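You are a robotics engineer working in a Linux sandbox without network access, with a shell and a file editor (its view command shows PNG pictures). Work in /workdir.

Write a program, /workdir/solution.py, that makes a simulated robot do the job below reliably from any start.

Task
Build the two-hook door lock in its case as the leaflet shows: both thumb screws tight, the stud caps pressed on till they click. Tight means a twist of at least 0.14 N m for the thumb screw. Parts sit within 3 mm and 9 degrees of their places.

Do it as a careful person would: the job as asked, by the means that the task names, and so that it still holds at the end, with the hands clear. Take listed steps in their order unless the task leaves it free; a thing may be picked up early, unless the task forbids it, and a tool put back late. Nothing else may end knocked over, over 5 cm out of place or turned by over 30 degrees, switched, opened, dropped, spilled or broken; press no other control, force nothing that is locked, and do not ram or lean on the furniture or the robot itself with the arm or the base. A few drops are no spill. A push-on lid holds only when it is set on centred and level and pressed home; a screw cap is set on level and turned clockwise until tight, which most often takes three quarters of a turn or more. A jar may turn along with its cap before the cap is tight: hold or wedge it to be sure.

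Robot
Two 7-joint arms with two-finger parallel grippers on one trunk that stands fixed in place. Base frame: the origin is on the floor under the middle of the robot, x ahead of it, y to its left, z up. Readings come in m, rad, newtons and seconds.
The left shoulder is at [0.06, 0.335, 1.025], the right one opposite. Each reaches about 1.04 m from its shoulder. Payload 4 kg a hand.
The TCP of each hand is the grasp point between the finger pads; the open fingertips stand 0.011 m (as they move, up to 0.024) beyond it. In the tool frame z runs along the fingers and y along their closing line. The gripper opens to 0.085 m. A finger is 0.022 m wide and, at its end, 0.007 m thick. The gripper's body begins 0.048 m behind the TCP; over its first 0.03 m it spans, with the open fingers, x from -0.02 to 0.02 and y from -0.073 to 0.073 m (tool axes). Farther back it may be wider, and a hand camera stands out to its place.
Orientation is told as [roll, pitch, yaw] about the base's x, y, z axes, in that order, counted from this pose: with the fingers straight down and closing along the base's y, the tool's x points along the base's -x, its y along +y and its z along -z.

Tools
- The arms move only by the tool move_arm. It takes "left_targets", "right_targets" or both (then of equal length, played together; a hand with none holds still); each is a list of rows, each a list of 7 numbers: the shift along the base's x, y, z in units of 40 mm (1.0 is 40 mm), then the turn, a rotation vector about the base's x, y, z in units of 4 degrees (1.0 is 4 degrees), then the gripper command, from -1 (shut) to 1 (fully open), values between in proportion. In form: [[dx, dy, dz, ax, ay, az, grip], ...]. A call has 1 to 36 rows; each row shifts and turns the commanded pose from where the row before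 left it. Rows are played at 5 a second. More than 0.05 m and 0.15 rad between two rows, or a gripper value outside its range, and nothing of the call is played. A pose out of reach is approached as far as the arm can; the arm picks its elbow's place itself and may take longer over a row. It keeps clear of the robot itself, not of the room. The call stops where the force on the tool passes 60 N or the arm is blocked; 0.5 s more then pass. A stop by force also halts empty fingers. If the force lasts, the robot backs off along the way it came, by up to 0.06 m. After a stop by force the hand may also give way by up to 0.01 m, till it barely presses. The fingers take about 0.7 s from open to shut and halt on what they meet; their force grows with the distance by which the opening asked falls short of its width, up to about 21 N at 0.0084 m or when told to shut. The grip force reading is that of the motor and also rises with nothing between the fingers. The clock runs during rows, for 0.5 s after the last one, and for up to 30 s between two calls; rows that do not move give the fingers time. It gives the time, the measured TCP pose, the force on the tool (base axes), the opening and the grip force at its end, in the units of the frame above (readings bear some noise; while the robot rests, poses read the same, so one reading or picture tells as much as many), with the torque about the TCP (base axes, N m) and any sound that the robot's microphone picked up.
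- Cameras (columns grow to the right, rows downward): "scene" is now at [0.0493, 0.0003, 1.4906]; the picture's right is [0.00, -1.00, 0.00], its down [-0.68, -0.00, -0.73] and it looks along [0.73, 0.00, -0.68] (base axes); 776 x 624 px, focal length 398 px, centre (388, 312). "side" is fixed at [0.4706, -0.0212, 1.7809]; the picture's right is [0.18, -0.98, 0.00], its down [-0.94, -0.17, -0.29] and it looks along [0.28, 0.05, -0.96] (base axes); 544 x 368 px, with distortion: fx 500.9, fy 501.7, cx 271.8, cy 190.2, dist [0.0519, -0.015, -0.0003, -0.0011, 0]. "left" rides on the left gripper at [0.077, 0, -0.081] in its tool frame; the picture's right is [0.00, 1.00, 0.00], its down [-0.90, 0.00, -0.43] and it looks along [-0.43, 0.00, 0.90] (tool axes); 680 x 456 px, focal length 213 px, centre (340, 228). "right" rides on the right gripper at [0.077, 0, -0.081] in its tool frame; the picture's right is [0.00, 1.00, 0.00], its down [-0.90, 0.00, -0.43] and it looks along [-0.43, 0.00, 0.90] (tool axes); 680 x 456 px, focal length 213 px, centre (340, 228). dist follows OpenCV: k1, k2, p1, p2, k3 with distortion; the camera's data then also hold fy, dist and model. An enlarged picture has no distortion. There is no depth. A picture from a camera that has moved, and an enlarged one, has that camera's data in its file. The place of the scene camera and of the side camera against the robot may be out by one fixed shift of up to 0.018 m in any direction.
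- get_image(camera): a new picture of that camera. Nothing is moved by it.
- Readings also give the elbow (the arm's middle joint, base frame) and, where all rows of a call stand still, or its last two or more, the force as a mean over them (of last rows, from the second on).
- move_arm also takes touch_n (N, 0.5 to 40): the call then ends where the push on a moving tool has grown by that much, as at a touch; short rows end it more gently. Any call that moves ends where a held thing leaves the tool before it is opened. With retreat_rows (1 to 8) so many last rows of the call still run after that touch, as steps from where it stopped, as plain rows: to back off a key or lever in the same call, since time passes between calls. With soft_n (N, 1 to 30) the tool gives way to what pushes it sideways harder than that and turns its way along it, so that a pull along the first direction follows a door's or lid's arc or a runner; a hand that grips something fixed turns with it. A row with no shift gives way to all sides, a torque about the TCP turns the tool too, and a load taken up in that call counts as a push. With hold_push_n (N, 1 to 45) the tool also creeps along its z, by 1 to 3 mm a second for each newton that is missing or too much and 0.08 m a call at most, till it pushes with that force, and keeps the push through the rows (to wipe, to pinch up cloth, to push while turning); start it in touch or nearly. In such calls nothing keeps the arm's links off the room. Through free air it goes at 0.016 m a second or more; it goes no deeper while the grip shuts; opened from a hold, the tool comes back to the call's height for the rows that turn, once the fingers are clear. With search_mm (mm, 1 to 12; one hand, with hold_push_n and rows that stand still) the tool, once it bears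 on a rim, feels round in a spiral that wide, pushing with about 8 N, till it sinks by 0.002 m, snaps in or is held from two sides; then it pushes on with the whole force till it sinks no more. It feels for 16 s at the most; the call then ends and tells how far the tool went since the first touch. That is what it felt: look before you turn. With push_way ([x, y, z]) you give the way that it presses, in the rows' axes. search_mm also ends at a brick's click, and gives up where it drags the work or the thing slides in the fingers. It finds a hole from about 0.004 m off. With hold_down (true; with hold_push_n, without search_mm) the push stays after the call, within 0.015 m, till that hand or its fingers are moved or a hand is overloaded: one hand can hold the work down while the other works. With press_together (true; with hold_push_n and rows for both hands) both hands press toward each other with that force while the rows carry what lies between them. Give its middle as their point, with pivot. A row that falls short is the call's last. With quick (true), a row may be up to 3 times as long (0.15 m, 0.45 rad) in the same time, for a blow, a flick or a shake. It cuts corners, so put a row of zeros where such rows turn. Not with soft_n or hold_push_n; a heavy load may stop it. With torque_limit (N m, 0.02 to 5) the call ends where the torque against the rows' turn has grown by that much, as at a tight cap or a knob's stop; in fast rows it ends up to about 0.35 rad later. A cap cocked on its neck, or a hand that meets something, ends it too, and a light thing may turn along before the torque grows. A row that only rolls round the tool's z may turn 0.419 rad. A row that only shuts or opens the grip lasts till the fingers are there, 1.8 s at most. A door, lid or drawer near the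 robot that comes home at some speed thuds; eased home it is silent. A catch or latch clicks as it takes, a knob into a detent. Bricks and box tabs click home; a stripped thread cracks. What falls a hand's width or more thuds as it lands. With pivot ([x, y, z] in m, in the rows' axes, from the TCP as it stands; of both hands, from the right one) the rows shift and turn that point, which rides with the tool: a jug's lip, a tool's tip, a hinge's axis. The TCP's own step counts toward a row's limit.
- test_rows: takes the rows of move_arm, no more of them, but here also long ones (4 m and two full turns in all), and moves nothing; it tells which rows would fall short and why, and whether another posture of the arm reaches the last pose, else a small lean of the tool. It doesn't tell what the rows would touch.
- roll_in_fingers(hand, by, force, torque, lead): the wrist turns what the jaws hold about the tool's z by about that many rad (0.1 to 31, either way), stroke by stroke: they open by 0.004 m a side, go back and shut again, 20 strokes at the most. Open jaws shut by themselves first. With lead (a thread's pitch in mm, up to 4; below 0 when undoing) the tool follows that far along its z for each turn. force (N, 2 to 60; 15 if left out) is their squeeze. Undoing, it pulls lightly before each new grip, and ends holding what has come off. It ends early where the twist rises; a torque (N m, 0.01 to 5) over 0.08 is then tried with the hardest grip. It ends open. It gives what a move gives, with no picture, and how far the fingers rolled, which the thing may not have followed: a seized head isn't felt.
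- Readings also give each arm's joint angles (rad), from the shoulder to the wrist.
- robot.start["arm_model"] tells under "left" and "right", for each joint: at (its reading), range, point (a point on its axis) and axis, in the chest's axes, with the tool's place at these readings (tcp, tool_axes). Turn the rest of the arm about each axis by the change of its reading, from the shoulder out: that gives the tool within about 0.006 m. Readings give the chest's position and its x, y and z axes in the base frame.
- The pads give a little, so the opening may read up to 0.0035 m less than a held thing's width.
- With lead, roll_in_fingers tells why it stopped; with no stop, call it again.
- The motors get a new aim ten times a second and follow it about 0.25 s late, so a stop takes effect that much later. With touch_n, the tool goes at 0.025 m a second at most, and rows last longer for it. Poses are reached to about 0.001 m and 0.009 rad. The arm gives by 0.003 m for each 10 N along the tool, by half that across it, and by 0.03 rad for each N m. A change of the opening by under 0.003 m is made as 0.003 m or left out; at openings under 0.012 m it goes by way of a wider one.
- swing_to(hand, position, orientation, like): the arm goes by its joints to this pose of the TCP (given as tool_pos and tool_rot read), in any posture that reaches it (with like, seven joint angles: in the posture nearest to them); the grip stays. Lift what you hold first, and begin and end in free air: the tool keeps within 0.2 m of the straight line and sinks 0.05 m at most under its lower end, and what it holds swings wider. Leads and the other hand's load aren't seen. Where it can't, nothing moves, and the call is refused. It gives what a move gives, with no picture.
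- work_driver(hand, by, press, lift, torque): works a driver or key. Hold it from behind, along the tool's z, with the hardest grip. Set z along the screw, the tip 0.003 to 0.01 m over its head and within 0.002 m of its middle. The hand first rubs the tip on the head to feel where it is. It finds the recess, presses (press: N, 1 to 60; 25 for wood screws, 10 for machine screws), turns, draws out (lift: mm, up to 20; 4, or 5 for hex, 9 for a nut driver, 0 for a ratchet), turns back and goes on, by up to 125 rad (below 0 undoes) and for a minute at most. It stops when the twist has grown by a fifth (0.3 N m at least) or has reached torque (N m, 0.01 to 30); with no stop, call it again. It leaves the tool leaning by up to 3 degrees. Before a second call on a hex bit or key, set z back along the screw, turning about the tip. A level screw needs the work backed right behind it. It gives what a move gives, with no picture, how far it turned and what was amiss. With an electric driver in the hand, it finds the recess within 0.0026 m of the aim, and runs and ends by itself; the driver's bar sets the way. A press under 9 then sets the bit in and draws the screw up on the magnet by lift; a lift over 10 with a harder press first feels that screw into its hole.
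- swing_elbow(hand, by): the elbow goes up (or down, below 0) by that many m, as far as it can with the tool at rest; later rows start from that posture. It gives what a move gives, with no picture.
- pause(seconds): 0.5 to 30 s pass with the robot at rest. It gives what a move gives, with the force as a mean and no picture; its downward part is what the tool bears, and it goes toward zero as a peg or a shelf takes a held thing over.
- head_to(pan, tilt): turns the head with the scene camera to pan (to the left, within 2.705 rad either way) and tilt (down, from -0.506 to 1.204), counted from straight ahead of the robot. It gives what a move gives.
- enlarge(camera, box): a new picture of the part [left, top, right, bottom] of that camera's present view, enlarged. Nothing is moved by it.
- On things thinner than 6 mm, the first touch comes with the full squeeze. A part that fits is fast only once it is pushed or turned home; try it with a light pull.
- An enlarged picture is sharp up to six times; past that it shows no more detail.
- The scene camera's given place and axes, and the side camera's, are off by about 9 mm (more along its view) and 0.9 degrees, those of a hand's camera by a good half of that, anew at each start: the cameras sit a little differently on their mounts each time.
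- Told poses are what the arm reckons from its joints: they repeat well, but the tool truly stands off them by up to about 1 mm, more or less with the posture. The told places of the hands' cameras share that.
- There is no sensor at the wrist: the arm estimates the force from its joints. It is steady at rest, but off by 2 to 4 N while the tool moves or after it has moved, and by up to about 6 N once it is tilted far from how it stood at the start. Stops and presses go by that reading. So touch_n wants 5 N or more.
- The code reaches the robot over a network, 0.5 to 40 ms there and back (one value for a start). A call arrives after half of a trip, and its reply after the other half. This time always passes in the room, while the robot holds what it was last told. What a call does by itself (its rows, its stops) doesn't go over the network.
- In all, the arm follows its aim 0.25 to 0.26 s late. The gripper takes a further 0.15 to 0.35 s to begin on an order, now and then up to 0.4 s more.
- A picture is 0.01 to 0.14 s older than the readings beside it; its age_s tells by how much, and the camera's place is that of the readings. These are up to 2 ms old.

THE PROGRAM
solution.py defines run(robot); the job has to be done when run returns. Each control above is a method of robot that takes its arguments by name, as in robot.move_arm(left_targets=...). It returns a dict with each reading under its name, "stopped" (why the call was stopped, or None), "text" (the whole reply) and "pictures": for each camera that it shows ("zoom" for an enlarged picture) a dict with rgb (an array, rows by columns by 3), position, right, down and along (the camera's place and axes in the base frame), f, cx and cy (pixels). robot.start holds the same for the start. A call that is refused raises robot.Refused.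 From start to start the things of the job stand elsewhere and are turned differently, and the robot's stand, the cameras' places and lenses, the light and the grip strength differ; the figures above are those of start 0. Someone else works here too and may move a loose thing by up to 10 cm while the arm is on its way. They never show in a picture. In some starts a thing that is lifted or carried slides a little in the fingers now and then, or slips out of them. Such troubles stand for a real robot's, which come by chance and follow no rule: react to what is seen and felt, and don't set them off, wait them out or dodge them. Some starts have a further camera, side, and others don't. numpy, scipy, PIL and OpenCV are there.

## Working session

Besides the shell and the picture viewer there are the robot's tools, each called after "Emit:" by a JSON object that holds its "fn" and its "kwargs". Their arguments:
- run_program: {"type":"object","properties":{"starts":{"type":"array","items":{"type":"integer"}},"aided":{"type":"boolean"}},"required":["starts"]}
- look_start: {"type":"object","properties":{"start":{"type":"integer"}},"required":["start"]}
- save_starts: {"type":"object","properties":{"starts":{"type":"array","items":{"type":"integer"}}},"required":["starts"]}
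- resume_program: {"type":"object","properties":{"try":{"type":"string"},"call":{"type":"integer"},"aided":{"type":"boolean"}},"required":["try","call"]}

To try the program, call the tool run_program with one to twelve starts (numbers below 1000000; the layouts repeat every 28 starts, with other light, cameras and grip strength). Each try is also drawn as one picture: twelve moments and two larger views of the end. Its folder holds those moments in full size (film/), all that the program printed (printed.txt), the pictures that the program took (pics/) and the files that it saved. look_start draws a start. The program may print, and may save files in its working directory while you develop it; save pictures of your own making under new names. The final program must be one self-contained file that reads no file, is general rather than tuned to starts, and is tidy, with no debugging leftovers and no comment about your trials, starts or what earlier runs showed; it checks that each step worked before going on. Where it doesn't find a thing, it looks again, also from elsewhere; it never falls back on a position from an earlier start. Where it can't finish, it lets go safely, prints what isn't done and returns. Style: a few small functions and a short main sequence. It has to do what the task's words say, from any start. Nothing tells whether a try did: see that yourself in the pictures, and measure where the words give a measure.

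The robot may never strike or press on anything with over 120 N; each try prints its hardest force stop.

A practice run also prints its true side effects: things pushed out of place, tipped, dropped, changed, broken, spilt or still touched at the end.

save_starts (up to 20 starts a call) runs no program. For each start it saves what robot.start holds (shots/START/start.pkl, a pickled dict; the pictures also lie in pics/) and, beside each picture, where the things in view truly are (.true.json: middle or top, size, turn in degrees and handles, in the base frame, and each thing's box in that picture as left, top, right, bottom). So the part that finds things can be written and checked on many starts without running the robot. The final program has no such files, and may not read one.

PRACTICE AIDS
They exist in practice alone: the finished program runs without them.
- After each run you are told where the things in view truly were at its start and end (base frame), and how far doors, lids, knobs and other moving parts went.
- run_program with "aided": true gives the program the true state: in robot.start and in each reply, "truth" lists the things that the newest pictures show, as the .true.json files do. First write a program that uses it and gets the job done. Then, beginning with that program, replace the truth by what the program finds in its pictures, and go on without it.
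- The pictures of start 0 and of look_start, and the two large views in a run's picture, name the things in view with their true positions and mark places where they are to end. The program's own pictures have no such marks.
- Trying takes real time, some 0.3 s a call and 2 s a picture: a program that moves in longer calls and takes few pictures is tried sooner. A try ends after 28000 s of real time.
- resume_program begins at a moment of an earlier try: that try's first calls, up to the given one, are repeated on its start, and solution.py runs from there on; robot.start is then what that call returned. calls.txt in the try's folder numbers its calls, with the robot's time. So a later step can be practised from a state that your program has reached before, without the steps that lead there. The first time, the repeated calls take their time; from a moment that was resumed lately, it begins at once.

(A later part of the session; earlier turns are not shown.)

```bash
cd /workdir && cat src/50_plan.py src/60_bench.py
```

```text
# ---------------------------------------------------------------- choosing a hand, a grip and a way

NOTHING = np.zeros((0, 3))
DETOUR = 8.0
PLAIN = ("plunger", "detent", "guide", "lever")


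@dataclass
class Hold:
    """A way to grip a part: the tool's pose in the part's frame with the fingers as deep as they need go."""
    grip: Grip
    tool: np.ndarray
    patch: np.ndarray
    cost: float

    def backed(self, by):
        return self.tool @ pose((0, 0, -by))

    def looseness(self, back):
        """A cost for how little of the pads, and how far from the grip's middle, bears on the part."""
        x, _, z = apply(inv(self.backed(back)), self.patch).T
        bite = np.minimum(PAD_WIDTH / 2 - np.abs(x), fingertip(self.grip.width) - z)
        if bite.max() < 1.7:
            return np.inf
        return 10 / min(bite.max(), 7) + norm(self.patch[bite > 0, :2].mean(0) - self.grip.centre) / 6

    def clearance(self, T, points, spare, margin):
        """How far the tool must back off, with the part at T, to be clear of the table and the points."""
        tool, width = T @ self.tool, self.grip.width
        if tool[2, 2] > -0.45:
            return 99.0
        boxes = gripper_boxes(width, width + spare)
        lowest = np.where(tool[2, :3] > 0, boxes[:, 0], boxes[:, 1]) @ tool[2, :3] + tool[2, 3] - TABLE
        sunk = max(0.6 - lowest[:6].min(), 6 - lowest[6:].min()) / -tool[2, 2]
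        crowded = overreach(tool, boxes, points, margin) + min(1.0, 0.1 * np.ptp(self.grip.heights))
        return np.clip(max(sunk, crowded), 0, 99)


def overreach(tool, boxes, points, margin):
    """How far the tool must back off along its axis for its boxes, widened by a margin, to be clear of the points."""
    x, y, z = apply(inv(tool), points).T
    near = (np.abs(x) < 110) & (np.abs(y) < 80) & (z < 30)
    x, y, z = x[near], np.abs(y[near]), z[near]
    inside = [z[(x > low[0] - margin) & (x < high[0] + margin) & (y > low[1] - margin) & (y < high[1] + margin)] - high[2]
              for low, high in boxes if high[1] > 0]
    return -np.concatenate(inside + [[99.0]]).min()


def corner_grips(kind):
    """Grips on opposite corners of a plain small part, for where its faces can't be got at."""
    outline = kind.shape.solids[0].rings[1, :, :2]
    for across in range(0, 180, 15) if kind.name in PLAIN else ():
        frame = turn((0, 0, across))[:2, :2]
        ends = outline[[np.argmin(outline @ frame[:, 0]), np.argmax(outline @ frame[:, 0])]]
        width, skew = np.abs((ends[1] - ends[0]) @ frame)
        if across % 90 and skew < min(14, 0.45 * width):
            yield Grip(width, across, (-1, 1), (0, kind.shape.high[2] - skew / 3), 8 - skew / 2, ends.mean(0), 12)


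@cache
def holds_of(kind):
    holds = []
    for grip in (*kind.grips, *corner_grips(kind)):
        bearings = range(0, 360, ROUND) if grip.across is None else (grip.across, grip.across + 180)
        (u0, u1), (z0, z1) = grip.span, grip.heights
        for across, shift, tilt in itertools.product(bearings, set(grip.shift * np.linspace(-1, 1, 5)), range(-180, 180, 10)):
            frame = pose((*grip.centre, 0), across - 90)
            patch = apply(frame, np.mgrid[u0:u1 + 0.1, :1, z0:z1 + 0.1:0.5].reshape(3, -1).T)
            pinch = tool_pose(0, 0, (z0 + min(z1, z0 + 14)) / 2, 0, tilt)
            hold = Hold(grip, frame @ pinch @ pose((shift, 0, 8 - fingertip(grip.width))), patch, grip.cost + abs(shift) / 30)
            if any((rest @ hold.tool)[2, 2] < -0.45 for rest in kind.rests):
                own = overreach(hold.tool, gripper_boxes(grip.width + 1.5, grip.width + APPROACH), kind.shape.skin, 0)
                hold.tool = hold.backed(max(0, own + 1))
                holds += [hold] * bool(hold.looseness(0) < np.inf)
    return holds


@dataclass
class Plan:
    """A hand, its hold, its tool's pose in the part's frame, and which of the goals the part is to go to."""
    hand: Hand
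    hold: Hold
    tool: np.ndarray
    goal: int
    cost: float


def around(points, T, radius=230):
    return points[norm(points[:, :2] - T[:2, 3], axis=1) < radius]


def best_plan(hands, thing, goals, extra, points):
    """The cheapest way to take a thing to one of the goals, each with an extra cost, or None."""
    start, goals = thing.pose, np.array(goals)
    holds = [hold for hold in holds_of(thing.kind) if (start @ hold.tool)[2, 2] < -0.45]
    tools = np.array([hold.tool for hold in holds]).reshape(-1, 4, 4)
    bounds = np.array([hand.strain(start @ tools) + hand.strain(goals[:, None] @ tools) for hand in hands])
    bounds += np.array([hold.cost for hold in holds]) + np.reshape(extra, (-1, 1))
    near_start, near_goal = around(points, start), cache(lambda g: around(points, goals[g]))
    at_start = cache(lambda h: holds[h].clearance(start, near_start, APPROACH, 1.5))
    at_goal = cache(lambda g, h: holds[h].clearance(goals[g], near_goal(g), RELEASE, 0.5))
    start_cost = cache(lambda h: holds[h].looseness(at_start(h)))
    best, limit = None, np.inf
    for k, g, h in zip(*np.unravel_index(np.argsort(bounds, None), bounds.shape)):
        if not bounds[k, g, h] + 1.4 < limit or at_goal.cache_info().currsize > 2000:
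            break
        if bounds[k, g, h] + start_cost(h) < limit:
            back = max(at_start(h), at_goal(g, h) - thing.kind.drop * (goals[g, 2, 3] > TABLE + 1))
            cost = bounds[k, g, h] + holds[h].looseness(back)
            if cost < limit:
                best, limit = Plan(hands[k], holds[h], holds[h].backed(back), g, cost), cost
    return best


def hold_costs(hands, kind, places, points):
    """Half the cost of each hand and hold, for each of many places where a part lies the same way up."""
    holds, near = holds_of(kind), around(points, places[0])
    own = np.array([hold.cost + hold.looseness(hold.clearance(places[0], near, RELEASE, 0.5)) for hold in holds]) / 2
    usable = np.isfinite(own)
    tools = places[:, None] @ np.array([hold.tool for hold in holds])[usable]
    costs = np.full((len(places), len(hands), len(holds)), np.inf, np.float32)
    costs[:, :, usable] = own[usable] + np.stack([hand.strain(tools) for hand in hands], 1)
    return costs


def clear_spots(table, kind, rest, clouds, most=2000):
    """The roomiest places on the table where a part may be set down among the clouds of points, and a cost for each."""
    step = 20 if kind.shape.radius > 60 else 30
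    spots = np.array([pose((x, y, TABLE), yaw) for yaw in range(0, 360, 30)
                      for x in range(520, 790, step) for y in range(-440, 441, step)]) @ rest
    sample = kind.shape.skin[::len(kind.shape.skin) // 150 + 1]
    room = table.room(clouds, sample @ spots[:, :3, :3].transpose(0, 2, 1) + spots[:, None, :3, 3]).min(1)
    if room.max() <= 14:
        raise Trouble(f"there is no room for the {kind.name}")
    best = np.argsort(np.random.default_rng(0).uniform(0, 15, len(room)) - np.minimum(room, 45))
    best = best[room[best] > 14][:most]
    return spots[best], np.maximum(45 - room[best], 0) / 5


def stopovers(hands, table, thing, clouds, goal, lock):
    """The best places to set a thing down on its way to a goal in the lock, and what each leaves to be paid.

    A part that has fallen over is stood upright first, which may take several stops."""
    kind, groups = thing.kind, []

    def costs_at(places):
        palms = np.einsum("sij,hj->shi", places, [hold.tool @ (0, 0, -90, 1) for hold in holds_of(kind)])
        cramped = (palms[..., 2] < TABLE + 75) & (table.room([*clouds, table.backdrop], palms, edge=False) < 65)
        return hold_costs(hands, kind, places, NOTHING) + np.float32(8) * cramped[:, None]

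    for rest in kind.rests[:1 if thing.upright else None]:
        places, crowding = clear_spots(table, kind, rest, clouds, 2000 if thing.upright else 500)
        leaving, lying = costs_at(places), np.full(len(places), 0 if rest is kind.rests[0] else np.inf)
        for lean in [rest] if thing.upright else kind.leans(rest):
            spots = places @ inv(rest) @ lean
            groups.append((spots, crowding, lying, leaving, leaving if lean is rest else costs_at(spots)))
    spots, crowding, lying, leaving, arriving = map(np.concatenate, zip(*groups))
    onward = (leaving + hold_costs(hands, kind, goal[None], lock)).min((1, 2)) + crowding + lying
    for _ in range(3):
        by_hold = (arriving + onward[:, None, None]).min(0)
        onward = np.minimum(onward, (leaving + by_hold).min((1, 2)) + crowding + DETOUR)
    onward += norm(spots[:, :2, 3] - thing.pose[:2, 3], axis=1) / 200
    whole = (arriving + hold_costs(hands, kind, thing.pose[None], np.concatenate(clouds))).min((1, 2)) + onward
    best = np.argsort(whole)[:200]
    return spots[best], onward[best]


SITE = np.array([(x, y, 0) for x in np.linspace(-126, 126, 43) for y in np.linspace(-32, 36, 12)] +
                [(x, y, 0) for x in np.linspace(-66, 80, 25) for y in np.linspace(-53, -32, 5)])


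def in_the_way(thing, site):
    """How far a thing is from where the lock will take up room with the case at a site."""
    return cdist(thing.skin[::len(thing.skin) // 60 + 1, :2], apply(site, SITE)[:, :2]).min()


def site_costs(hands, table, case, things):
    """Sites for the case, its present one first, with a cost for the reach and the clearing that each would take."""
    sites = np.array([case.pose] + [pose((x, y, TABLE), side * 90 + yaw) for side in BOTH for yaw in range(-30, 31, 10)
                                    for x in range(550, 720, 10) for y in range(-150, 151, 10)])
    points = SITE @ sites[:, :3, :3].transpose(0, 2, 1) + sites[:, None, :3, 3]
    room = table.room([thing.skin for thing in things if not thing.kind.grips], points).min(1)
    sites, points, room = (values[room > 8] for values in (sites, points, room))
    costs = np.maximum(25 - room, 0) / 6 + np.maximum(70 - table.room([], points).min(1), 0) / 15
    costs += np.array([5.0 * (not np.allclose(site, case.pose)) for site in sites])
    for thing in things:
        if thing.kind.grips and thing is not case:
            gap = table.room([thing.skin], points, edge=False).min(1)
            costs += np.where(gap < 12, 20 if thing.kind.name == "screw" else 12, np.maximum(35 - gap, 0) / 8)
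    for name, *seat in LEAFLET:
        seats = sites[:, :3, :3] @ seat + sites[:, :3, 3]
        spans = np.array([norm(seats[:, :2] - hand.shoulder[:2], axis=1) for hand in hands])
        costs += np.maximum(spans.min(0) - 690, 0) / (1 if name == "screw" else 6)
        for thing in (thing for thing in things if thing.kind.name == name):
            far = [max(norm(thing.middle[:2] - hand.shoulder[:2]) - 710, 0) / 25 for hand in hands]
            direct = (np.maximum(spans - 680, 0) / 10 + np.array(far)[:, None]).min(0)
            costs += np.minimum(direct, min(far) + 8) / thing.kind.count
    return sites, costs
# ---------------------------------------------------------------- looking at things and moving them

OUTLOOKS = ((660, 110, 370), (620, 40, 300), (690, 190, 440))
TURNING_LANE = (580.0, 660.0)
# The likely shifts and turns of a held part in the tool's axes: gripped firmly, after a slide, after a long one.
SLIDES = (((0.7, 0.3, 0.2), (0.3, 0.3, 1)), ((3, 0.3, 3), (0.5, 6, 2)), ((6, 0.3, 6), (0.5, 15, 4)))


@dataclass
class Load:
    """A held thing, its pose in the tool's frame, and the width at which it is gripped."""
    thing: Thing
    held: np.ndarray
    width: float


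def missing(things):
    return [kind for kind in KINDS.values() for _ in range(kind.count - sum(thing.kind is kind for thing in things))]


def other_rests(thing):
    """All the ways in which a thing might lie on the table where it is."""
    kind, middle = thing.kind, thing.middle
    return [pose((*middle[:2], TABLE), yaw) @ pose(apply(rest, kind.shape.middle) * (-1, -1, 0)) @ rest
            for rest in kind.rests for yaw in kind.yaws(rest, 20)]


def credit(shape, found, view):
    """The evidence for a fit. Where it turns up a hole or mark (a shape's last solid), the view has to show that."""
    mark = shape.solids[-1]
    if not mark.hole or found.pose[2, 2] * (1 if mark.rim == UPPER else -1) < 0.9:
        return found.evidence
    rim = apply(found.pose, mark.rings[mark.rim])
    inside, outside = (np.median(view.colours(view.project(rim + by * (rim - rim.mean(0)))[None]), 1) for by in (-0.5, 0.3))
    return found.evidence * (1.6 if norm(inside - outside) > 0.2 * norm(inside + outside) else 0.5)


def locate_in_hand(hand, doubt=0.08):
    """Finds how a held thing sits in the fingers; a slide is believed where it suits the picture better by doubt."""
    load = hand.load
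    if abs(hand.opening - load.width) > 3:
        hand.load = Load(load.thing, load.held, hand.opening) if hand.opening > 2 else None
        raise Trouble(f"the {load.thing.kind.name} slipped in the fingers")
    shape, guess = load.thing.kind.shape, hand.tool @ load.held
    view, pinch = hand.look(apply(guess, shape.corners)), hand.tool @ pose((0, 0, fingertip(load.width) - 5))
    fits = [fit(shape, guess, freedom(guess, shifts, turns, pinch), [view]) for shifts, turns in SLIDES]
    load.held = inv(hand.tool) @ fits[np.argmax([found.support - k * doubt for k, found in enumerate(fits)])].pose


class Bench:
    """The two hands, the table, the things on it that are known, and the site of the lock."""

    def __init__(self, robot):
        self.hands = [Hand(robot, "left", 1), Hand(robot, "right", -1)]
        self.things, self.table, self.site, self.surveys = [], None, None, 0

    @property
    def lock(self):
        return [thing for thing in self.things if thing.seat is not None]

    @property
    def loose(self):
        return [thing for thing in self.things if thing.seat is None]

    def whole_lock(self):
        """The lock as far as it is built, as one thing."""
        kind = Kind("lock", 1, "grey", 360)
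        kind.shape = Assembly([(thing.kind.shape, inv(self.site) @ thing.pose) for thing in self.lock])
        return Thing(kind, self.site)

    def note_lock_at(self, place, yaw):
        site = pose((*place[:2], TABLE), yaw)
        for thing in self.lock:
            thing.pose = site @ inv(self.site) @ thing.pose
        self.site = site

    def obstacles(self, but=None):
        return np.concatenate([thing.skin for thing in self.things if thing is not but] + [self.table.backdrop])

    def neighbours(self, thing):
        return [other.body for other in self.things if other is not thing and
                norm(other.middle - thing.middle) < other.kind.shape.radius + thing.kind.shape.radius + 20]

    def taken(self, but=None):
        """Clouds of points on the other things and on the lock's site."""
        site = [] if self.site is None else [apply(self.site, SITE)]
        return [thing.skin for thing in self.things if thing is not but] + site

    def use(self, hand):
        """Gets the other hand out of the way."""
        for other in self.hands:
            if other is not hand and norm(offset(other.tool, other.home)[:3]) > 20:
                self.travel(other, other.home)
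        return hand

    def travel(self, hand, goal):
        """Takes a hand and its load over everything to a goal, turning well off the leaflet."""
        change = hand.stance(goal) - hand.stance(hand.tool)
        if norm(change[:2]) < 8 and norm(change[3:]) < 5:
            return hand.move(raised(goal, max(0, -change[2])), goal)
        load = [apply(hand.load.held, hand.load.thing.kind.shape.corners)] if hand.load else []
        corners = np.concatenate([*load, *(list(itertools.product(*box.T)) for box in gripper_boxes(hand.opening))])
        ceiling = 12 + max([TABLE + 45] + [thing.corners[:, 2].max() for thing in self.things])

        def over(T, near=0.0, far=np.inf, spare=0.0):
            lift = max(0, ceiling + spare - apply(T, corners)[:, 2].min())
            return pose((np.clip(T[0, 3], near, far) - T[0, 3], 0, lift)) @ T

        near, far = TURNING_LANE
        if abs(hand.wrist_turn(goal) - hand.wrist_turn(hand.tool)) > 40:
            upright = over(tool_pose(*hand.stance(hand.tool)[:4]), near, far, 0 if hand.load else 40)
            hand.move(over(hand.tool), over(hand.tool, far=far), upright)
            hand.swing(hand.tool[:3, 3], hand.wrist_turn(goal))
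        hand.move(over(hand.tool), over(hand.tool, far=far), over(goal, far=far), over(goal), goal)

    def scan_table(self):
        """Views of the whole table, from other places each time."""
        x, *sides = OUTLOOKS[self.surveys % len(OUTLOOKS)]
        self.surveys, scans, tool = self.surveys + 1, [], tool_pose(0, 0, 0, 180, 15)
        for hand in self.hands:
            self.use(hand).asked = FULLY_OPEN
            hand.relevel(-hand.level)
            for y in sides:
                self.travel(hand, pose((x, y * hand.sign, TABLE + 360) - apply(tool, hand.mount[:3, 3])) @ tool)
                scans.append(Scan(hand.overlook()))
        return scans

    def survey(self, afresh=False):
        """Looks over the table till every thing is found, and takes a close look at those that have moved."""
        for k in range(len(OUTLOOKS)):
            scans, lock = self.scan_table(), self.lock
            if afresh and not k:
                self.things = lock
            whole = [self.whole_lock()] if lock else []
            known = [thing for thing in whole + self.loose if still_there(thing, scans, self.things)]
            wanted = [thing.kind for thing in whole if thing not in known] + missing(lock + known)
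            found = find_things(scans, wanted, known) if wanted else []
            self.things = lock + [thing for thing in known + found if thing.kind.name in KINDS]
            for thing in found:
                if thing.kind.name == "lock":
                    self.note_lock_at(thing.pose[:, 3], bearing(thing.pose[:, 0]))
            self.table = Table(scans, self.things)
            for hand in self.hands:
                hand.bound = max(OWN_HALF_WIDTH, self.table.half_width(hand.sign) - 60)
            for thing in found:
                if thing.fallen and thing.kind.grips:
                    self.locate(self.approach(thing, [thing.pose], [0], self.hands, 45).hand, thing)
            if len(found) == len(wanted):
                return

    def locate(self, hand, thing):
        """Finds a thing again from close by, however it lies if it may have fallen. If it is not there it is forgotten."""
        shape, racked, others = thing.kind.shape, thing.kind.name in RACKED, self.neighbours(thing)
        view = hand.look(thing.corners, 20 if thing.fallen else 12)

        def near(guess):
            turns = (2 * racked, 2 * racked, 1.5 if shape.radius > 60 and not thing.fallen else 5)
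            spread = freedom(guess, (2.5, 2.5, 3 if racked else 0.3), turns, pose(apply(guess, shape.middle)))
            return fit(shape, guess, spread, [view], others)

        yaws = range(0, 180, 15) if thing.kind.name == "cylinder" and thing.upright else (0,)
        found = best_fit(near(thing.pose @ pose(yaw=yaw)) for yaw in yaws)
        if thing.fallen or found.support < 0.5:
            rival = max(map(near, other_rests(thing)), key=lambda rival: credit(shape, rival, view))
            found = rival if credit(shape, rival, view) > 1.1 * max(credit(shape, found, view), 0) else found
        if found.support < 0.4:
            self.things.remove(thing)
            raise Trouble(f"the {thing.kind.name} is not where it was")
        off_rack = racked and found.pose[2, 3] < TABLE + 3.5
        thing.pose = pose((*found.pose[:2, 3], TABLE), bearing(found.pose[:, 0])) if off_rack else found.pose

    def locate_lock(self, hand, seat, others=()):
        """Finds the lock again, and the hand's height over it, as they are at a seat."""
        lock, focus = self.whole_lock(), seat[:3, 3]
        view = hand.look(lock.corners, 5)
        for wide, least in ((1, 0.42), (3, 0.3)):
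            found = fit(*lock.body, freedom(lock.pose, (2 * wide, 2 * wide, 1), (0.3, 0.3, wide)), [view], others)
            if found.support > least:
                there, yaw = apply(found.pose, focus), bearing(found.pose[:, 0])
                hand.relevel(TABLE + focus[2] - there[2])
                return self.note_lock_at(there - turn((0, 0, yaw)) @ focus, yaw)
        raise Trouble("the lock is not where it was")

    def approach(self, thing, goals, extra, hands, height):
        """Plans how to take a thing to one of the goals, and brings the open fingers to a height over their grasp."""
        plan = best_plan(hands, thing, goals, extra, self.obstacles(thing))
        if plan is None:
            raise Trouble(f"no hand can take the {thing.kind.name} there")
        self.use(plan.hand).asked = min(FULLY_OPEN, plan.hold.grip.width + APPROACH)
        self.travel(plan.hand, raised(thing.pose @ plan.tool, height))
        return plan

    def reach_down(self, hand, grasp):
        """Lowers the open fingers to a grasp, and tells whether they got there.

        Where the table is near and within their reach they touch it first, which gives the true height."""
        hand.trim(raised(grasp, 10), (0.6, 0.6, 2, 0.6, 0.6, 0.8))
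        gap = tip_height(grasp, hand.opening)
        if gap > 14 or overreach(raised(grasp, -gap), gripper_boxes(hand.opening), self.obstacles(), 0.5) > -2:
            return not hand.feel(hand.tool[2, 3] - grasp[2, 3], stride=3) or hand.tool[2, 3] < grasp[2, 3] + 1.5
        touched = hand.feel(tip_height(hand.tool, hand.opening) + 6)
        error = tip_height(hand.tool, hand.opening)
        if not touched or error > 2.5:
            return False
        hand.relevel(-error)
        return not hand.play([np.r_[Z * max(gap, 1), 0, 0, 0], STILL])

    def grip(self, thing, plan):
        """Grips a thing from just over it and lifts it. A hold that fails is liked less from then on."""
        hand, grasp, width = plan.hand, thing.pose @ plan.tool, plan.hold.grip.width
        reached = self.reach_down(hand, grasp)
        self.things.remove(thing)
        if reached:
            hand.open_to(0)
        if abs(hand.opening - width) > 2.5:
            plan.hold.cost += 3
            raise Trouble(f"the fingers did not close on the {thing.kind.name}")
        hand.load = Load(thing, pose((inv(hand.tool) @ grasp)[:3, 3] * (1, 0, 1)) @ inv(plan.tool), width)
        hand.move(raised(hand.tool, 36), stride=12)

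    def pick(self, thing, goals, extra):
        """Looks at a thing from close by and takes it up so that it can go to one of the goals."""
        hand, up = self.approach(thing, goals, extra, self.hands, 45).hand, thing.pose[2, :3]
        self.locate(hand, thing)
        if up @ thing.pose[2, :3] < 0.9:
            raise Trouble(f"the {thing.kind.name} lies another way up")
        plan = self.approach(thing, goals, extra, [hand], 10)
        self.grip(thing, plan)
        return plan

    def set_down(self, hand, spot):
        """Sets a held thing down on the table."""
        load = hand.load
        self.travel(hand, raised(spot, 45) @ inv(load.held))
        locate_in_hand(hand)
        goal = spot @ inv(load.held)
        goal = raised(goal, max(0, -tip_height(goal, load.width)))
        hand.move(raised(goal, 12), stride=15)
        hand.feel(17)
        load.thing.pose = load.thing.kind.settled(pose((*(hand.tool - goal)[:2, 3], 0)) @ spot)
        if hand.tool[2, 3] > goal[2, 3] + 4:
            self.table.top[self.table.cells(load.thing.skin)] = False
            raise Trouble(f"something is in the way of the {load.thing.kind.name}")
        self.things.append(load.thing)
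        hand.let_go()

    def shift(self, thing, spots, extra):
        """Takes a thing to one of some spots on the table."""
        plan = self.pick(thing, spots, extra)
        self.set_down(plan.hand, spots[plan.goal])

    def stopovers(self, thing, goal):
        lock = np.concatenate([other.skin for other in self.lock] + [self.table.backdrop])
        return stopovers(self.hands, self.table, thing, self.taken(thing), goal, lock)

    def put_aside(self, thing):
        """Takes a loose part to a free spot from which it can go to its seat later."""
        seat = next(pose(seat) for name, *seat in LEAFLET if name == thing.kind.name)
        self.shift(thing, *self.stopovers(thing, self.site @ seat))

    def make_room(self, thing):
        """Puts the nearest loose part aside, where one crowds a thing."""
        gaps = {other: cdist(other.skin[::5], thing.skin[::5]).min() for other in self.loose
                if other is not thing and other.kind.grips}
        if min(gaps.values(), default=np.inf) > 70:
            raise Trouble(f"no hand can take the {thing.kind.name}")
        self.put_aside(min(gaps, key=gaps.get))

    def free_hands(self):
        """Sets down what a hand still holds, to be found anew, and lifts the hands off the work."""
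        for hand in self.hands:
            if hand.load:
                kind, grasp = hand.load.thing.kind, inv(hand.load.held)
                groups = [clear_spots(self.table, kind, rest, self.taken()) for rest in kind.rests]
                spots, costs = map(np.concatenate, zip(*groups))
                costs += hand.strain(spots @ grasp) + norm(spots[:, :2, 3] - hand.tool[:2, 3], axis=1) / 100
                if not np.isfinite(costs).any():
                    raise Trouble(f"there is no room for the {kind.name}")
                self.set_down(hand, spots[costs.argmin()])
                self.things.pop()
            elif hand.tool[2, 3] < TABLE + 100:
                hand.let_go()
```

```bash
cd /workdir && cat src/70_job.py; cat dev/harness.py; cat dev/lg.sh; cat build.sh
```

```text
# ---------------------------------------------------------------- the job

TRIES = 10
TIGHT_NM, LAST_TWIST_NM = 0.15, 0.25
# Where a part is aimed at each try, off its seat along the tool's x and y.
AIMS = ((0, 0, 0), (0, 0, 0), (1, 0, 0), (-1, 0, 0), (0, 1, 0), (0, -1, 0))


def get_ready(bench):
    """Brings the arms into their working posture and gauges their cameras."""
    for hand in bench.hands:
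        hand.swing(hand.home[:3, 3], hand.wrist_turn(hand.home))
    for hand in bench.hands:
        bench.use(hand).gauge_camera()


def named(things, name):
    found = [thing for thing in things if thing.kind.name == name]
    if not found:
        raise Trouble(f"the {name} was not found")
    return found


def set_up_case(bench):
    """Puts the case where both hands reach it well, after clearing that place."""
    case, = named(bench.things, "case")
    sites, costs = site_costs(bench.hands, bench.table, case, bench.things)
    bench.site = sites[costs.argmin()]
    for thing in bench.loose:
        if thing is not case and thing.kind.grips and in_the_way(thing, bench.site) < 10:
            bench.put_aside(thing)
    if not np.allclose(bench.site, case.pose):
        bench.shift(case, [bench.site], [0])
    bench.site, case.seat = case.pose, np.eye(4)


def place_of(bench, kind, seat):
    """Where a seat is now, going by the part that it mates with."""
    mate, = named(bench.lock, MATES.get(kind.name, "case"))
    place = pose(mate.pose[:3, 3], bearing(mate.pose[:, 0])) @ inv(mate.seat) @ seat
    return raised(place, TABLE + seat[2, 3] - place[2, 3])


def fetch(bench, kind, goals):
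    """Takes up a part for one of the goals, first standing it up or moving it where that makes for a better way."""
    def direct_cost(thing):
        plan = thing.upright and best_plan(bench.hands, thing, goals, [0] * len(goals), bench.obstacles(thing))
        return plan.cost if plan else np.inf

    thing = min(named(bench.loose, kind.name), key=direct_cost)
    for _ in range(4):
        direct = direct_cost(thing)
        if direct < 12:
            break
        spots, extra = bench.stopovers(thing, goals[0])
        detour = best_plan(bench.hands, thing, spots, extra, bench.obstacles(thing))
        if detour and detour.cost + DETOUR / 2 < direct:
            bench.shift(thing, spots, extra)
        elif direct == np.inf:
            bench.make_room(thing)
        else:
            break
    return thing, bench.pick(thing, goals, [0] * len(goals))


def press_home(hand, goal, short):
    """Presses on a held part that has met something, and tells whether it is at most short of its seat.

    A cap has to click."""
    if hand.load.thing.kind.name != "cap":
        if hand.tool[2, 3] > goal[2, 3] + 0.7:
            hand.press(12)
        return hand.tool[2, 3] < goal[2, 3] + short
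    for force in (32, 42):
        if "snap" not in hand.heard and hand.tool[2, 3] < goal[2, 3] + 6:
            hand.press(force)
    return "snap" in hand.heard


def insert(bench, hand, seat):
    """Lowers a held part into its seat and lets go of it."""
    load, kind = hand.load, hand.load.thing.kind
    for k, aim in enumerate(AIMS):
        bench.travel(hand, raised(place_of(bench, kind, seat), kind.entry + 25) @ inv(load.held))
        locate_in_hand(hand, 0.02 if k == 1 else 0.08)
        bench.locate_lock(hand, seat, [(kind.shape, hand.tool @ load.held)])
        goal = place_of(bench, kind, seat) @ inv(load.held) @ pose(aim)
        hand.move(raised(goal, kind.entry + 4), stride=12)
        hand.trim(raised(goal, kind.entry + 4), (0.3, 0.3, 2, 0.4, 0.4, 0.2 if kind.shape.radius > 60 else 0.6))
        hand.heard = ""
        hand.feel(kind.entry + 8)
        if press_home(hand, goal, min(4 + k, 6)):
            return hand.let_go()
        hand.move(raised(hand.tool, kind.entry + 12), stride=12)
    raise Trouble(f"the {kind.name} does not go in")


def inspect(bench, hand, thing, seat, depth=1.0):
    """Looks at a part in the lock, and gives its fit as it is and its pose if it is level and at its seat's height."""
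    thing.pose = place_of(bench, thing.kind, seat)
    bench.locate_lock(hand, seat, [thing.body] * (thing.seat is None))
    thing.pose = place_of(bench, thing.kind, seat)
    view, others = hand.look(thing.corners), bench.neighbours(thing)
    free = fit(*thing.body, freedom(thing.pose, (1, 1, depth), (1, 1, 2)), [view], others)
    return free, fit(*thing.body, freedom(thing.pose, (1, 1, 0), (0, 0, 2)), [view], others).pose


def fit_part(bench, name, *seat):
    """Puts a part into its seat and sees that it sits there."""
    kind = KINDS[name]
    seats = [pose(seat, yaw) for yaw in range(0, 360, kind.period)]
    thing, plan = fetch(bench, kind, [place_of(bench, kind, seat) for seat in seats])
    hand, seat = plan.hand, seats[plan.goal]
    for again, least in ((False, 0.4), (True, 0.2), (True, 0.2)):
        if again:
            bench.travel(hand, raised(thing.pose @ plan.tool, 10))
            bench.grip(thing, plan)
        insert(bench, hand, seat)
        bench.things.append(thing)
        found, level = inspect(bench, hand, thing, seat)
        miss = offset(found.pose, thing.pose)
        if found.support > least and norm(miss[:2]) < 2.5 and abs(miss[2]) < 2.2 and norm(miss[3:]) < 6:
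            thing.pose, thing.seat = level, seat
            return
        if found.support > 0.4:
            thing.pose = found.pose
    raise Trouble(f"the {name} does not sit right")


def turn_till_tight(hand):
    """Rolls a gripped screw in till it is tight, gives it a last hard twist, and tells whether it then stays tight."""
    def resists(by, torque):
        reply = hand.call("roll_in_fingers", hand=hand.side, by=by, torque=torque, lead=1.0)
        return "torque asked for" in (reply["stopped"] or "")

    for _ in range(6):
        if resists(31, TIGHT_NM):
            resists(1, LAST_TWIST_NM)
            if resists(1, TIGHT_NM):
                return True
    return False


def tighten(bench, screw):
    """Grips a screw's head from straight above, turns it tight and sees that it has gone home."""
    head = screw.kind.grips[0]
    grasps = np.array([tool_pose(0, 0, head.heights[0] + 4 + fingertip(head.width), yaw) for yaw in range(0, 360, ROUND)])
    costs = np.array([hand.strain(screw.pose @ grasps) for hand in bench.hands])
    k, g = np.unravel_index(costs.argmin(), costs.shape)
    hand, grasp = bench.use(bench.hands[k]), grasps[g]
    hand.asked = head.width + APPROACH
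    bench.travel(hand, raised(screw.pose @ grasp, 45))
    bench.locate_lock(hand, screw.seat)
    goal = screw.pose @ grasp
    hand.move(raised(goal, 10), stride=12)
    if not bench.reach_down(hand, goal):
        raise Trouble("the fingers met something over the screw")
    hand.open_to(0)
    hand.press(6)
    tight = turn_till_tight(hand)
    hand.let_go()
    screw.seat = raised(screw.seat, TIGHT_SCREW_HEIGHT - screw.seat[2, 3])
    found, _ = inspect(bench, hand, screw, screw.seat, depth=2.0)
    short = found.pose[2, 3] - screw.pose[2, 3]
    if not tight or short > 2:
        screw.pose = raised(screw.pose, max(0, short))
        raise Trouble("the screw is not tight")


def tighten_screws(bench):
    for screw in named(bench.lock, "screw")[::-1]:
        tighten(bench, screw)


def withdraw(bench):
    bench.free_hands()
    bench.use(None)


def persist(bench, step, *arguments):
    """Does a step, with a new look at the table after each failure, and tells whether it got done.

    At every fourth try it no longer trusts what it took the loose things for."""
    for attempt in range(TRIES):
        try:
            if attempt and bench.table:
                bench.free_hands()
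                bench.survey(afresh=attempt % 4 == 0)
            step(bench, *arguments)
            return True
        except Trouble as trouble:
            print(f"Trouble: {trouble}.")
    return False


def run(robot):
    bench = Bench(robot)
    steps = [("ready the hands", get_ready), ("find the parts", Bench.survey), ("set the case ready", set_up_case),
             *((f"fit the {part[0]}", fit_part, *part) for part in INSIDE), ("tighten the screws", tighten_screws),
             *((f"fit the {part[0]}", fit_part, *part) for part in OUTSIDE)]
    while steps and persist(bench, *steps[0][1:]):
        steps.pop(0)
    persist(bench, withdraw)
    print("Not done: " + ", ".join(step[0] for step in steps) + "." if steps else "The lock is built.")
import pickle as _pk, json as _js, glob as _gl, os as _os, time as _tm, sys, traceback
np.set_printoptions(suppress=True,linewidth=200,precision=2)
_N=[0]
def start_no(): return int(_os.getcwd().split('start')[-1].split('_')[0])
def overlay(v,items,tag,others=()):
    im=v.rgb[:,:,::-1].clip(0,255).astype(np.uint8).copy()
    for shape,T in items:
        c=contour(shape,T,v,others,spacing=5,most=900)
        for u,o in zip(v.project(c.points),c.outline): cv2.circle(im,tuple(np.round(u*16).astype(int)),12,(255,0,255) if o else (255,200,0),-1,cv2.LINE_AA,4)
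    cv2.putText(im,tag,(4,16),0,.55,(0,0,255),2); cv2.imwrite(f'o{_N[0]:03d}.jpg',im)
def sp(T): return f"{T[:3,3].round(1)} {turn_vector(T).round(1)}"
_LOG=open('log.txt','w'); _T=[0]; _CALLS=[0]; _B=[None]; _R=[None]
def log(*a): _flush(); print(f'{_T[0]:.0f}s c{_CALLS[0]} o{_N[0]}',*a,file=_LOG,flush=True)
class _Robot:
    def __init__(s,r): s._r=r; s.start=r.start; s.Refused=r.Refused
    def __getattr__(s,n):
        f=getattr(s._r,n)
        def g(**a):
            _flush(); _CALLS[0]+=1
            r=f(**a)
            if 'time_s' in r:
                _T[0]=r['time_s']; _R[0]=r
                if _B[0] and hasattr(_B[0],'hands') and -1e3*r['right_elbow'][1]>_B[0].hands[1].bound+10: log('  ELBOW',r['right_elbow'],_B[0].hands[1].bound)
            if n not in('enlarge','get_image'):
                extra=[l for l in r['text'].splitlines() if not l.startswith(('left_','right_','time_s','chest','head')) and 'joints allow' not in l and not l.startswith(('hardest press','stops so far')) and n!='swing_elbow' and 'changed by as much as was asked' not in l and not('touch_n' in a and 'touch' in l)]
                if extra: log('  text:',n,' | '.join(extra)[:300])
            return r
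        return g
def _name(shape): return [(_name(s),T) for s,T in shape.bodies] if isinstance(shape,Assembly) else [k for k,s in SHAPES.items() if s is shape][0]
def _dumpview(v): return dict(rgb=cv2.imencode('.jpg',(v.rgb*.7).clip(0,255).astype(np.uint8),[1,95])[1],f=v.f,centre=v.centre,camera=v.camera,tool=v.tool,boxes=v.boxes)
_fit=fit; _PEND=[]
def _flush():
    if not _PEND: return
    P=_PEND[:]; _PEND.clear(); who,shape,guess,spread,v,others,f=max(P,key=lambda p:p[-1].support if len(P)<14 else p[-1].evidence); _N[0]+=1
    name=_name(shape); short=name if isinstance(name,str) else 'lock'
    overlay(v,[(shape,f.pose)],f'{_N[0]} {who} {short} {f.support:.2f}',others)
    _pk.dump(dict(name=name,who=who,guess=guess,spread=spread,found=f.pose,others=[(_name(o),T) for o,T in others],**_dumpview(v)),open(f'f{_N[0]:03d}.pkl','wb'))
    show=P if len(P)<4 else [P[0],(who,shape,P[0][2],spread,v,others,f)]
    fr=v.tool[:3,:3].T if who=='locate_in_hand' else np.eye(3)
    log('   fit',who,short,' | '.join(f'{p[-1].support:.2f} {(offset(p[-1].pose,p[2]).reshape(2,3)@fr.T).ravel().round(1)}' for p in show))
def fit(shape,guess,spread,views,others=()):
    f=_fit(shape,guess,spread,views,others); fr=sys._getframe(1)
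    while fr.f_code.co_name.startswith('<') or fr.f_code.co_name in('near','best_fit'): fr=fr.f_back
    if shape is OPEN_FINGERS:
        if len(views)==3: log('   gauge',f'{f.support:.2f}')
    elif views[0].size[0]==680: _PEND.append((fr.f_code.co_name,shape,guess,spread,views[0],others,f))
    return f
def _wrap(owner,name,before=None,after=None):
    g=globals(); old=getattr(owner,name) if owner else g[name]
    def new(*a,**k):
        if before: before(*a,**k)
        r=old(*a,**k)
        if after: after(r,*a,**k)
        return r
    setattr(owner,name,new) if owner else g.__setitem__(name,new)
_GOAL=[None]
def _rel(h):
    o=offset(h.tool,_GOAL[0]).reshape(2,3); return (o@(_B[0].site[:3,:3] if _B[0].site is not None else np.eye(3))).ravel().round(1)
_wrap(Bench,'pick',lambda b,t,*a:log('PICK',t.kind.name,sp(t.pose)),lambda p,b,t,goals,e:log('  picked',p.hand.side,p.hold.grip.width,f'open {p.hand.opening:.1f} cost {p.cost:.1f} stance',p.hand.stance(p.hand.tool).round(),'goal',sp(goals[p.goal])))
_wrap(Bench,'reach_down',lambda b,h,g:setattr(h,'lv0',h.level),lambda r,b,h,g:log('   reach',r,f'level {h.lv0:.1f}->{h.level:.1f} gap {tip_height(g,h.opening):.1f} off',offset(h.tool,g).round(1)))
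_wrap(Bench,'set_down',lambda b,h,s:log('  SETDOWN',h.load.thing.kind.name,sp(s)))
_wrap(None,'press_home',lambda h,g,s:(_GOAL.__setitem__(0,g),log('   touch',h.load.thing.kind.name,_rel(h),f'level {h.level:.1f}')),lambda r,h,g,s:log('   pressed',r,_rel(h),_R[0][h.side+'_force']))
_wrap(None,'inspect',None,lambda r,b,h,t,s,**k:log('  VERIFY',t.kind.name,f'{r[0].support:.2f}',offset(inv(b.site)@r[0].pose,s).round(1),'level',offset(inv(b.site)@r[1],s)[[0,1,5]].round(1)))
def _rolled(r,h,control,**a):
    if control=='roll_in_fingers': log('   rolled',a['by'],a['torque'],h.tool[:3,3].round(1),r[h.side+'_moment'],r.get('truth') and 'T')
_wrap(Hand,'call',None,_rolled)
_SV=[0]
_wrap(Hand,'call',lambda h,c,**a:c=='swing_elbow' and log('   tuck',h.side,h.elbow.round()))
def _scanned(scans,b):
    _SV[0]+=1; _pk.dump(dict(views=[_dumpview(s.view) for s in scans],state=_state(b,0)),open(f's{_CALLS[0]:04d}.pkl','wb'))
_wrap(Bench,'scan_table',None,_scanned)
_wrap(None,'find_things',None,lambda r,s,w,k:log('SURVEY wanted',len(w) if len(w)>6 else [x.name for x in w],'found',len(r) if len(r)>6 else [(t.kind.name,sp(t.pose)) for t in r]))
def _state(b,step):
    return dict(start=start_no(),time=_T[0],calls=_CALLS[0],step=step,hands=[{k:v for k,v in h.__dict__.items() if k not in('robot','load')} for h in b.hands],
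        things=[dict(t.__dict__,kind=t.kind.name) for t in b.things],table=b.table.__dict__ if b.table else None,
        rest={k:v for k,v in b.__dict__.items() if k not in('hands','things','table')})
def _restore(b,d):
    for h,x in zip(b.hands,d['hands']): h.__dict__.update(x)
    b.things=[Thing(**dict(t,kind=KINDS[t['kind']])) for t in d['things']]
    if d['table']: b.table=Table.__new__(Table); b.table.__dict__.update(d['table'])
    b.__dict__.update(d['rest']); _CALLS[0]=d['calls']; _T[0]=d['time']; _STEP[1]=d['step']
_STEP=[0,0]; _init=Bench.__init__
def _init2(self,robot):
    t=robot.start['time_s']; _B[0]=self
    if 'left_tool_pos' not in robot.start or 'chest position' not in robot.start: robot.start.update(robot.pause(seconds=.5))
    _init(self,robot)
    if t==0: return
    for f in sorted(_gl.glob(f'/workdir/runs/*_start{start_no()}*/ck_*.pkl'))[::-1]:
        d=_pk.load(open(f,'rb'))
        if 'step' in d and abs(d['time']-t)<.6 and np.allclose([h['tool'][:2,3] for h in d['hands']],[1000*np.array(robot.start[s+'_tool_pos'][:2]) for s in('left','right')],atol=.5): _restore(self,d); log('resumed',f); return
    raise SystemExit('no checkpoint at %s'%t)
Bench.__init__=_init2
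_persist=persist; _STOP=[999]
def persist(bench,step,*a):
    _STEP[0]+=1
    if _STEP[0]<_STEP[1]: return True
    if _STEP[0]>_STOP[0] and step is not withdraw: return False
    _pk.dump(_state(bench,_STEP[0]),open(f'ck_{_CALLS[0]:04d}.pkl','wb')); log('STEP',_STEP[0],step.__name__,*a[:1])
    return _persist(bench,step,*a)
_Trouble=Trouble.__init__
def _tr(self,*a): _Trouble(self,*a); log('TROUBLE',*a)
Trouble.__init__=_tr
_run=run
def run(robot):
    t=_tm.time()
    try: _run(_Robot(robot))
    except Exception: log(traceback.format_exc()); print('EXC',traceback.format_exc()[-300:])
    log('END real',round(_tm.time()-t),'cpu',round(_tm.process_time()))
#!/bin/sh
# lg.sh run-dir... : short log
for d in "$@"; do echo "== $d"; grep -v '^ *File\|^    \|~~~\|CHECKPOINT\|keys:' $d/log.txt | cut -c1-${W:-200}; done
#!/bin/sh
# build.sh [extra dev files...] : joins src/*.py (and any dev additions) into solution.py
cd /workdir && python - "$@" <<'PY'
import glob,sys
open('solution.py','w').write('\n\n'.join(open(f).read().strip('\n')+'\n' for f in sorted(glob.glob('src/*.py'))+sys.argv[1:]))
PY
python -m py_compile solution.py
```

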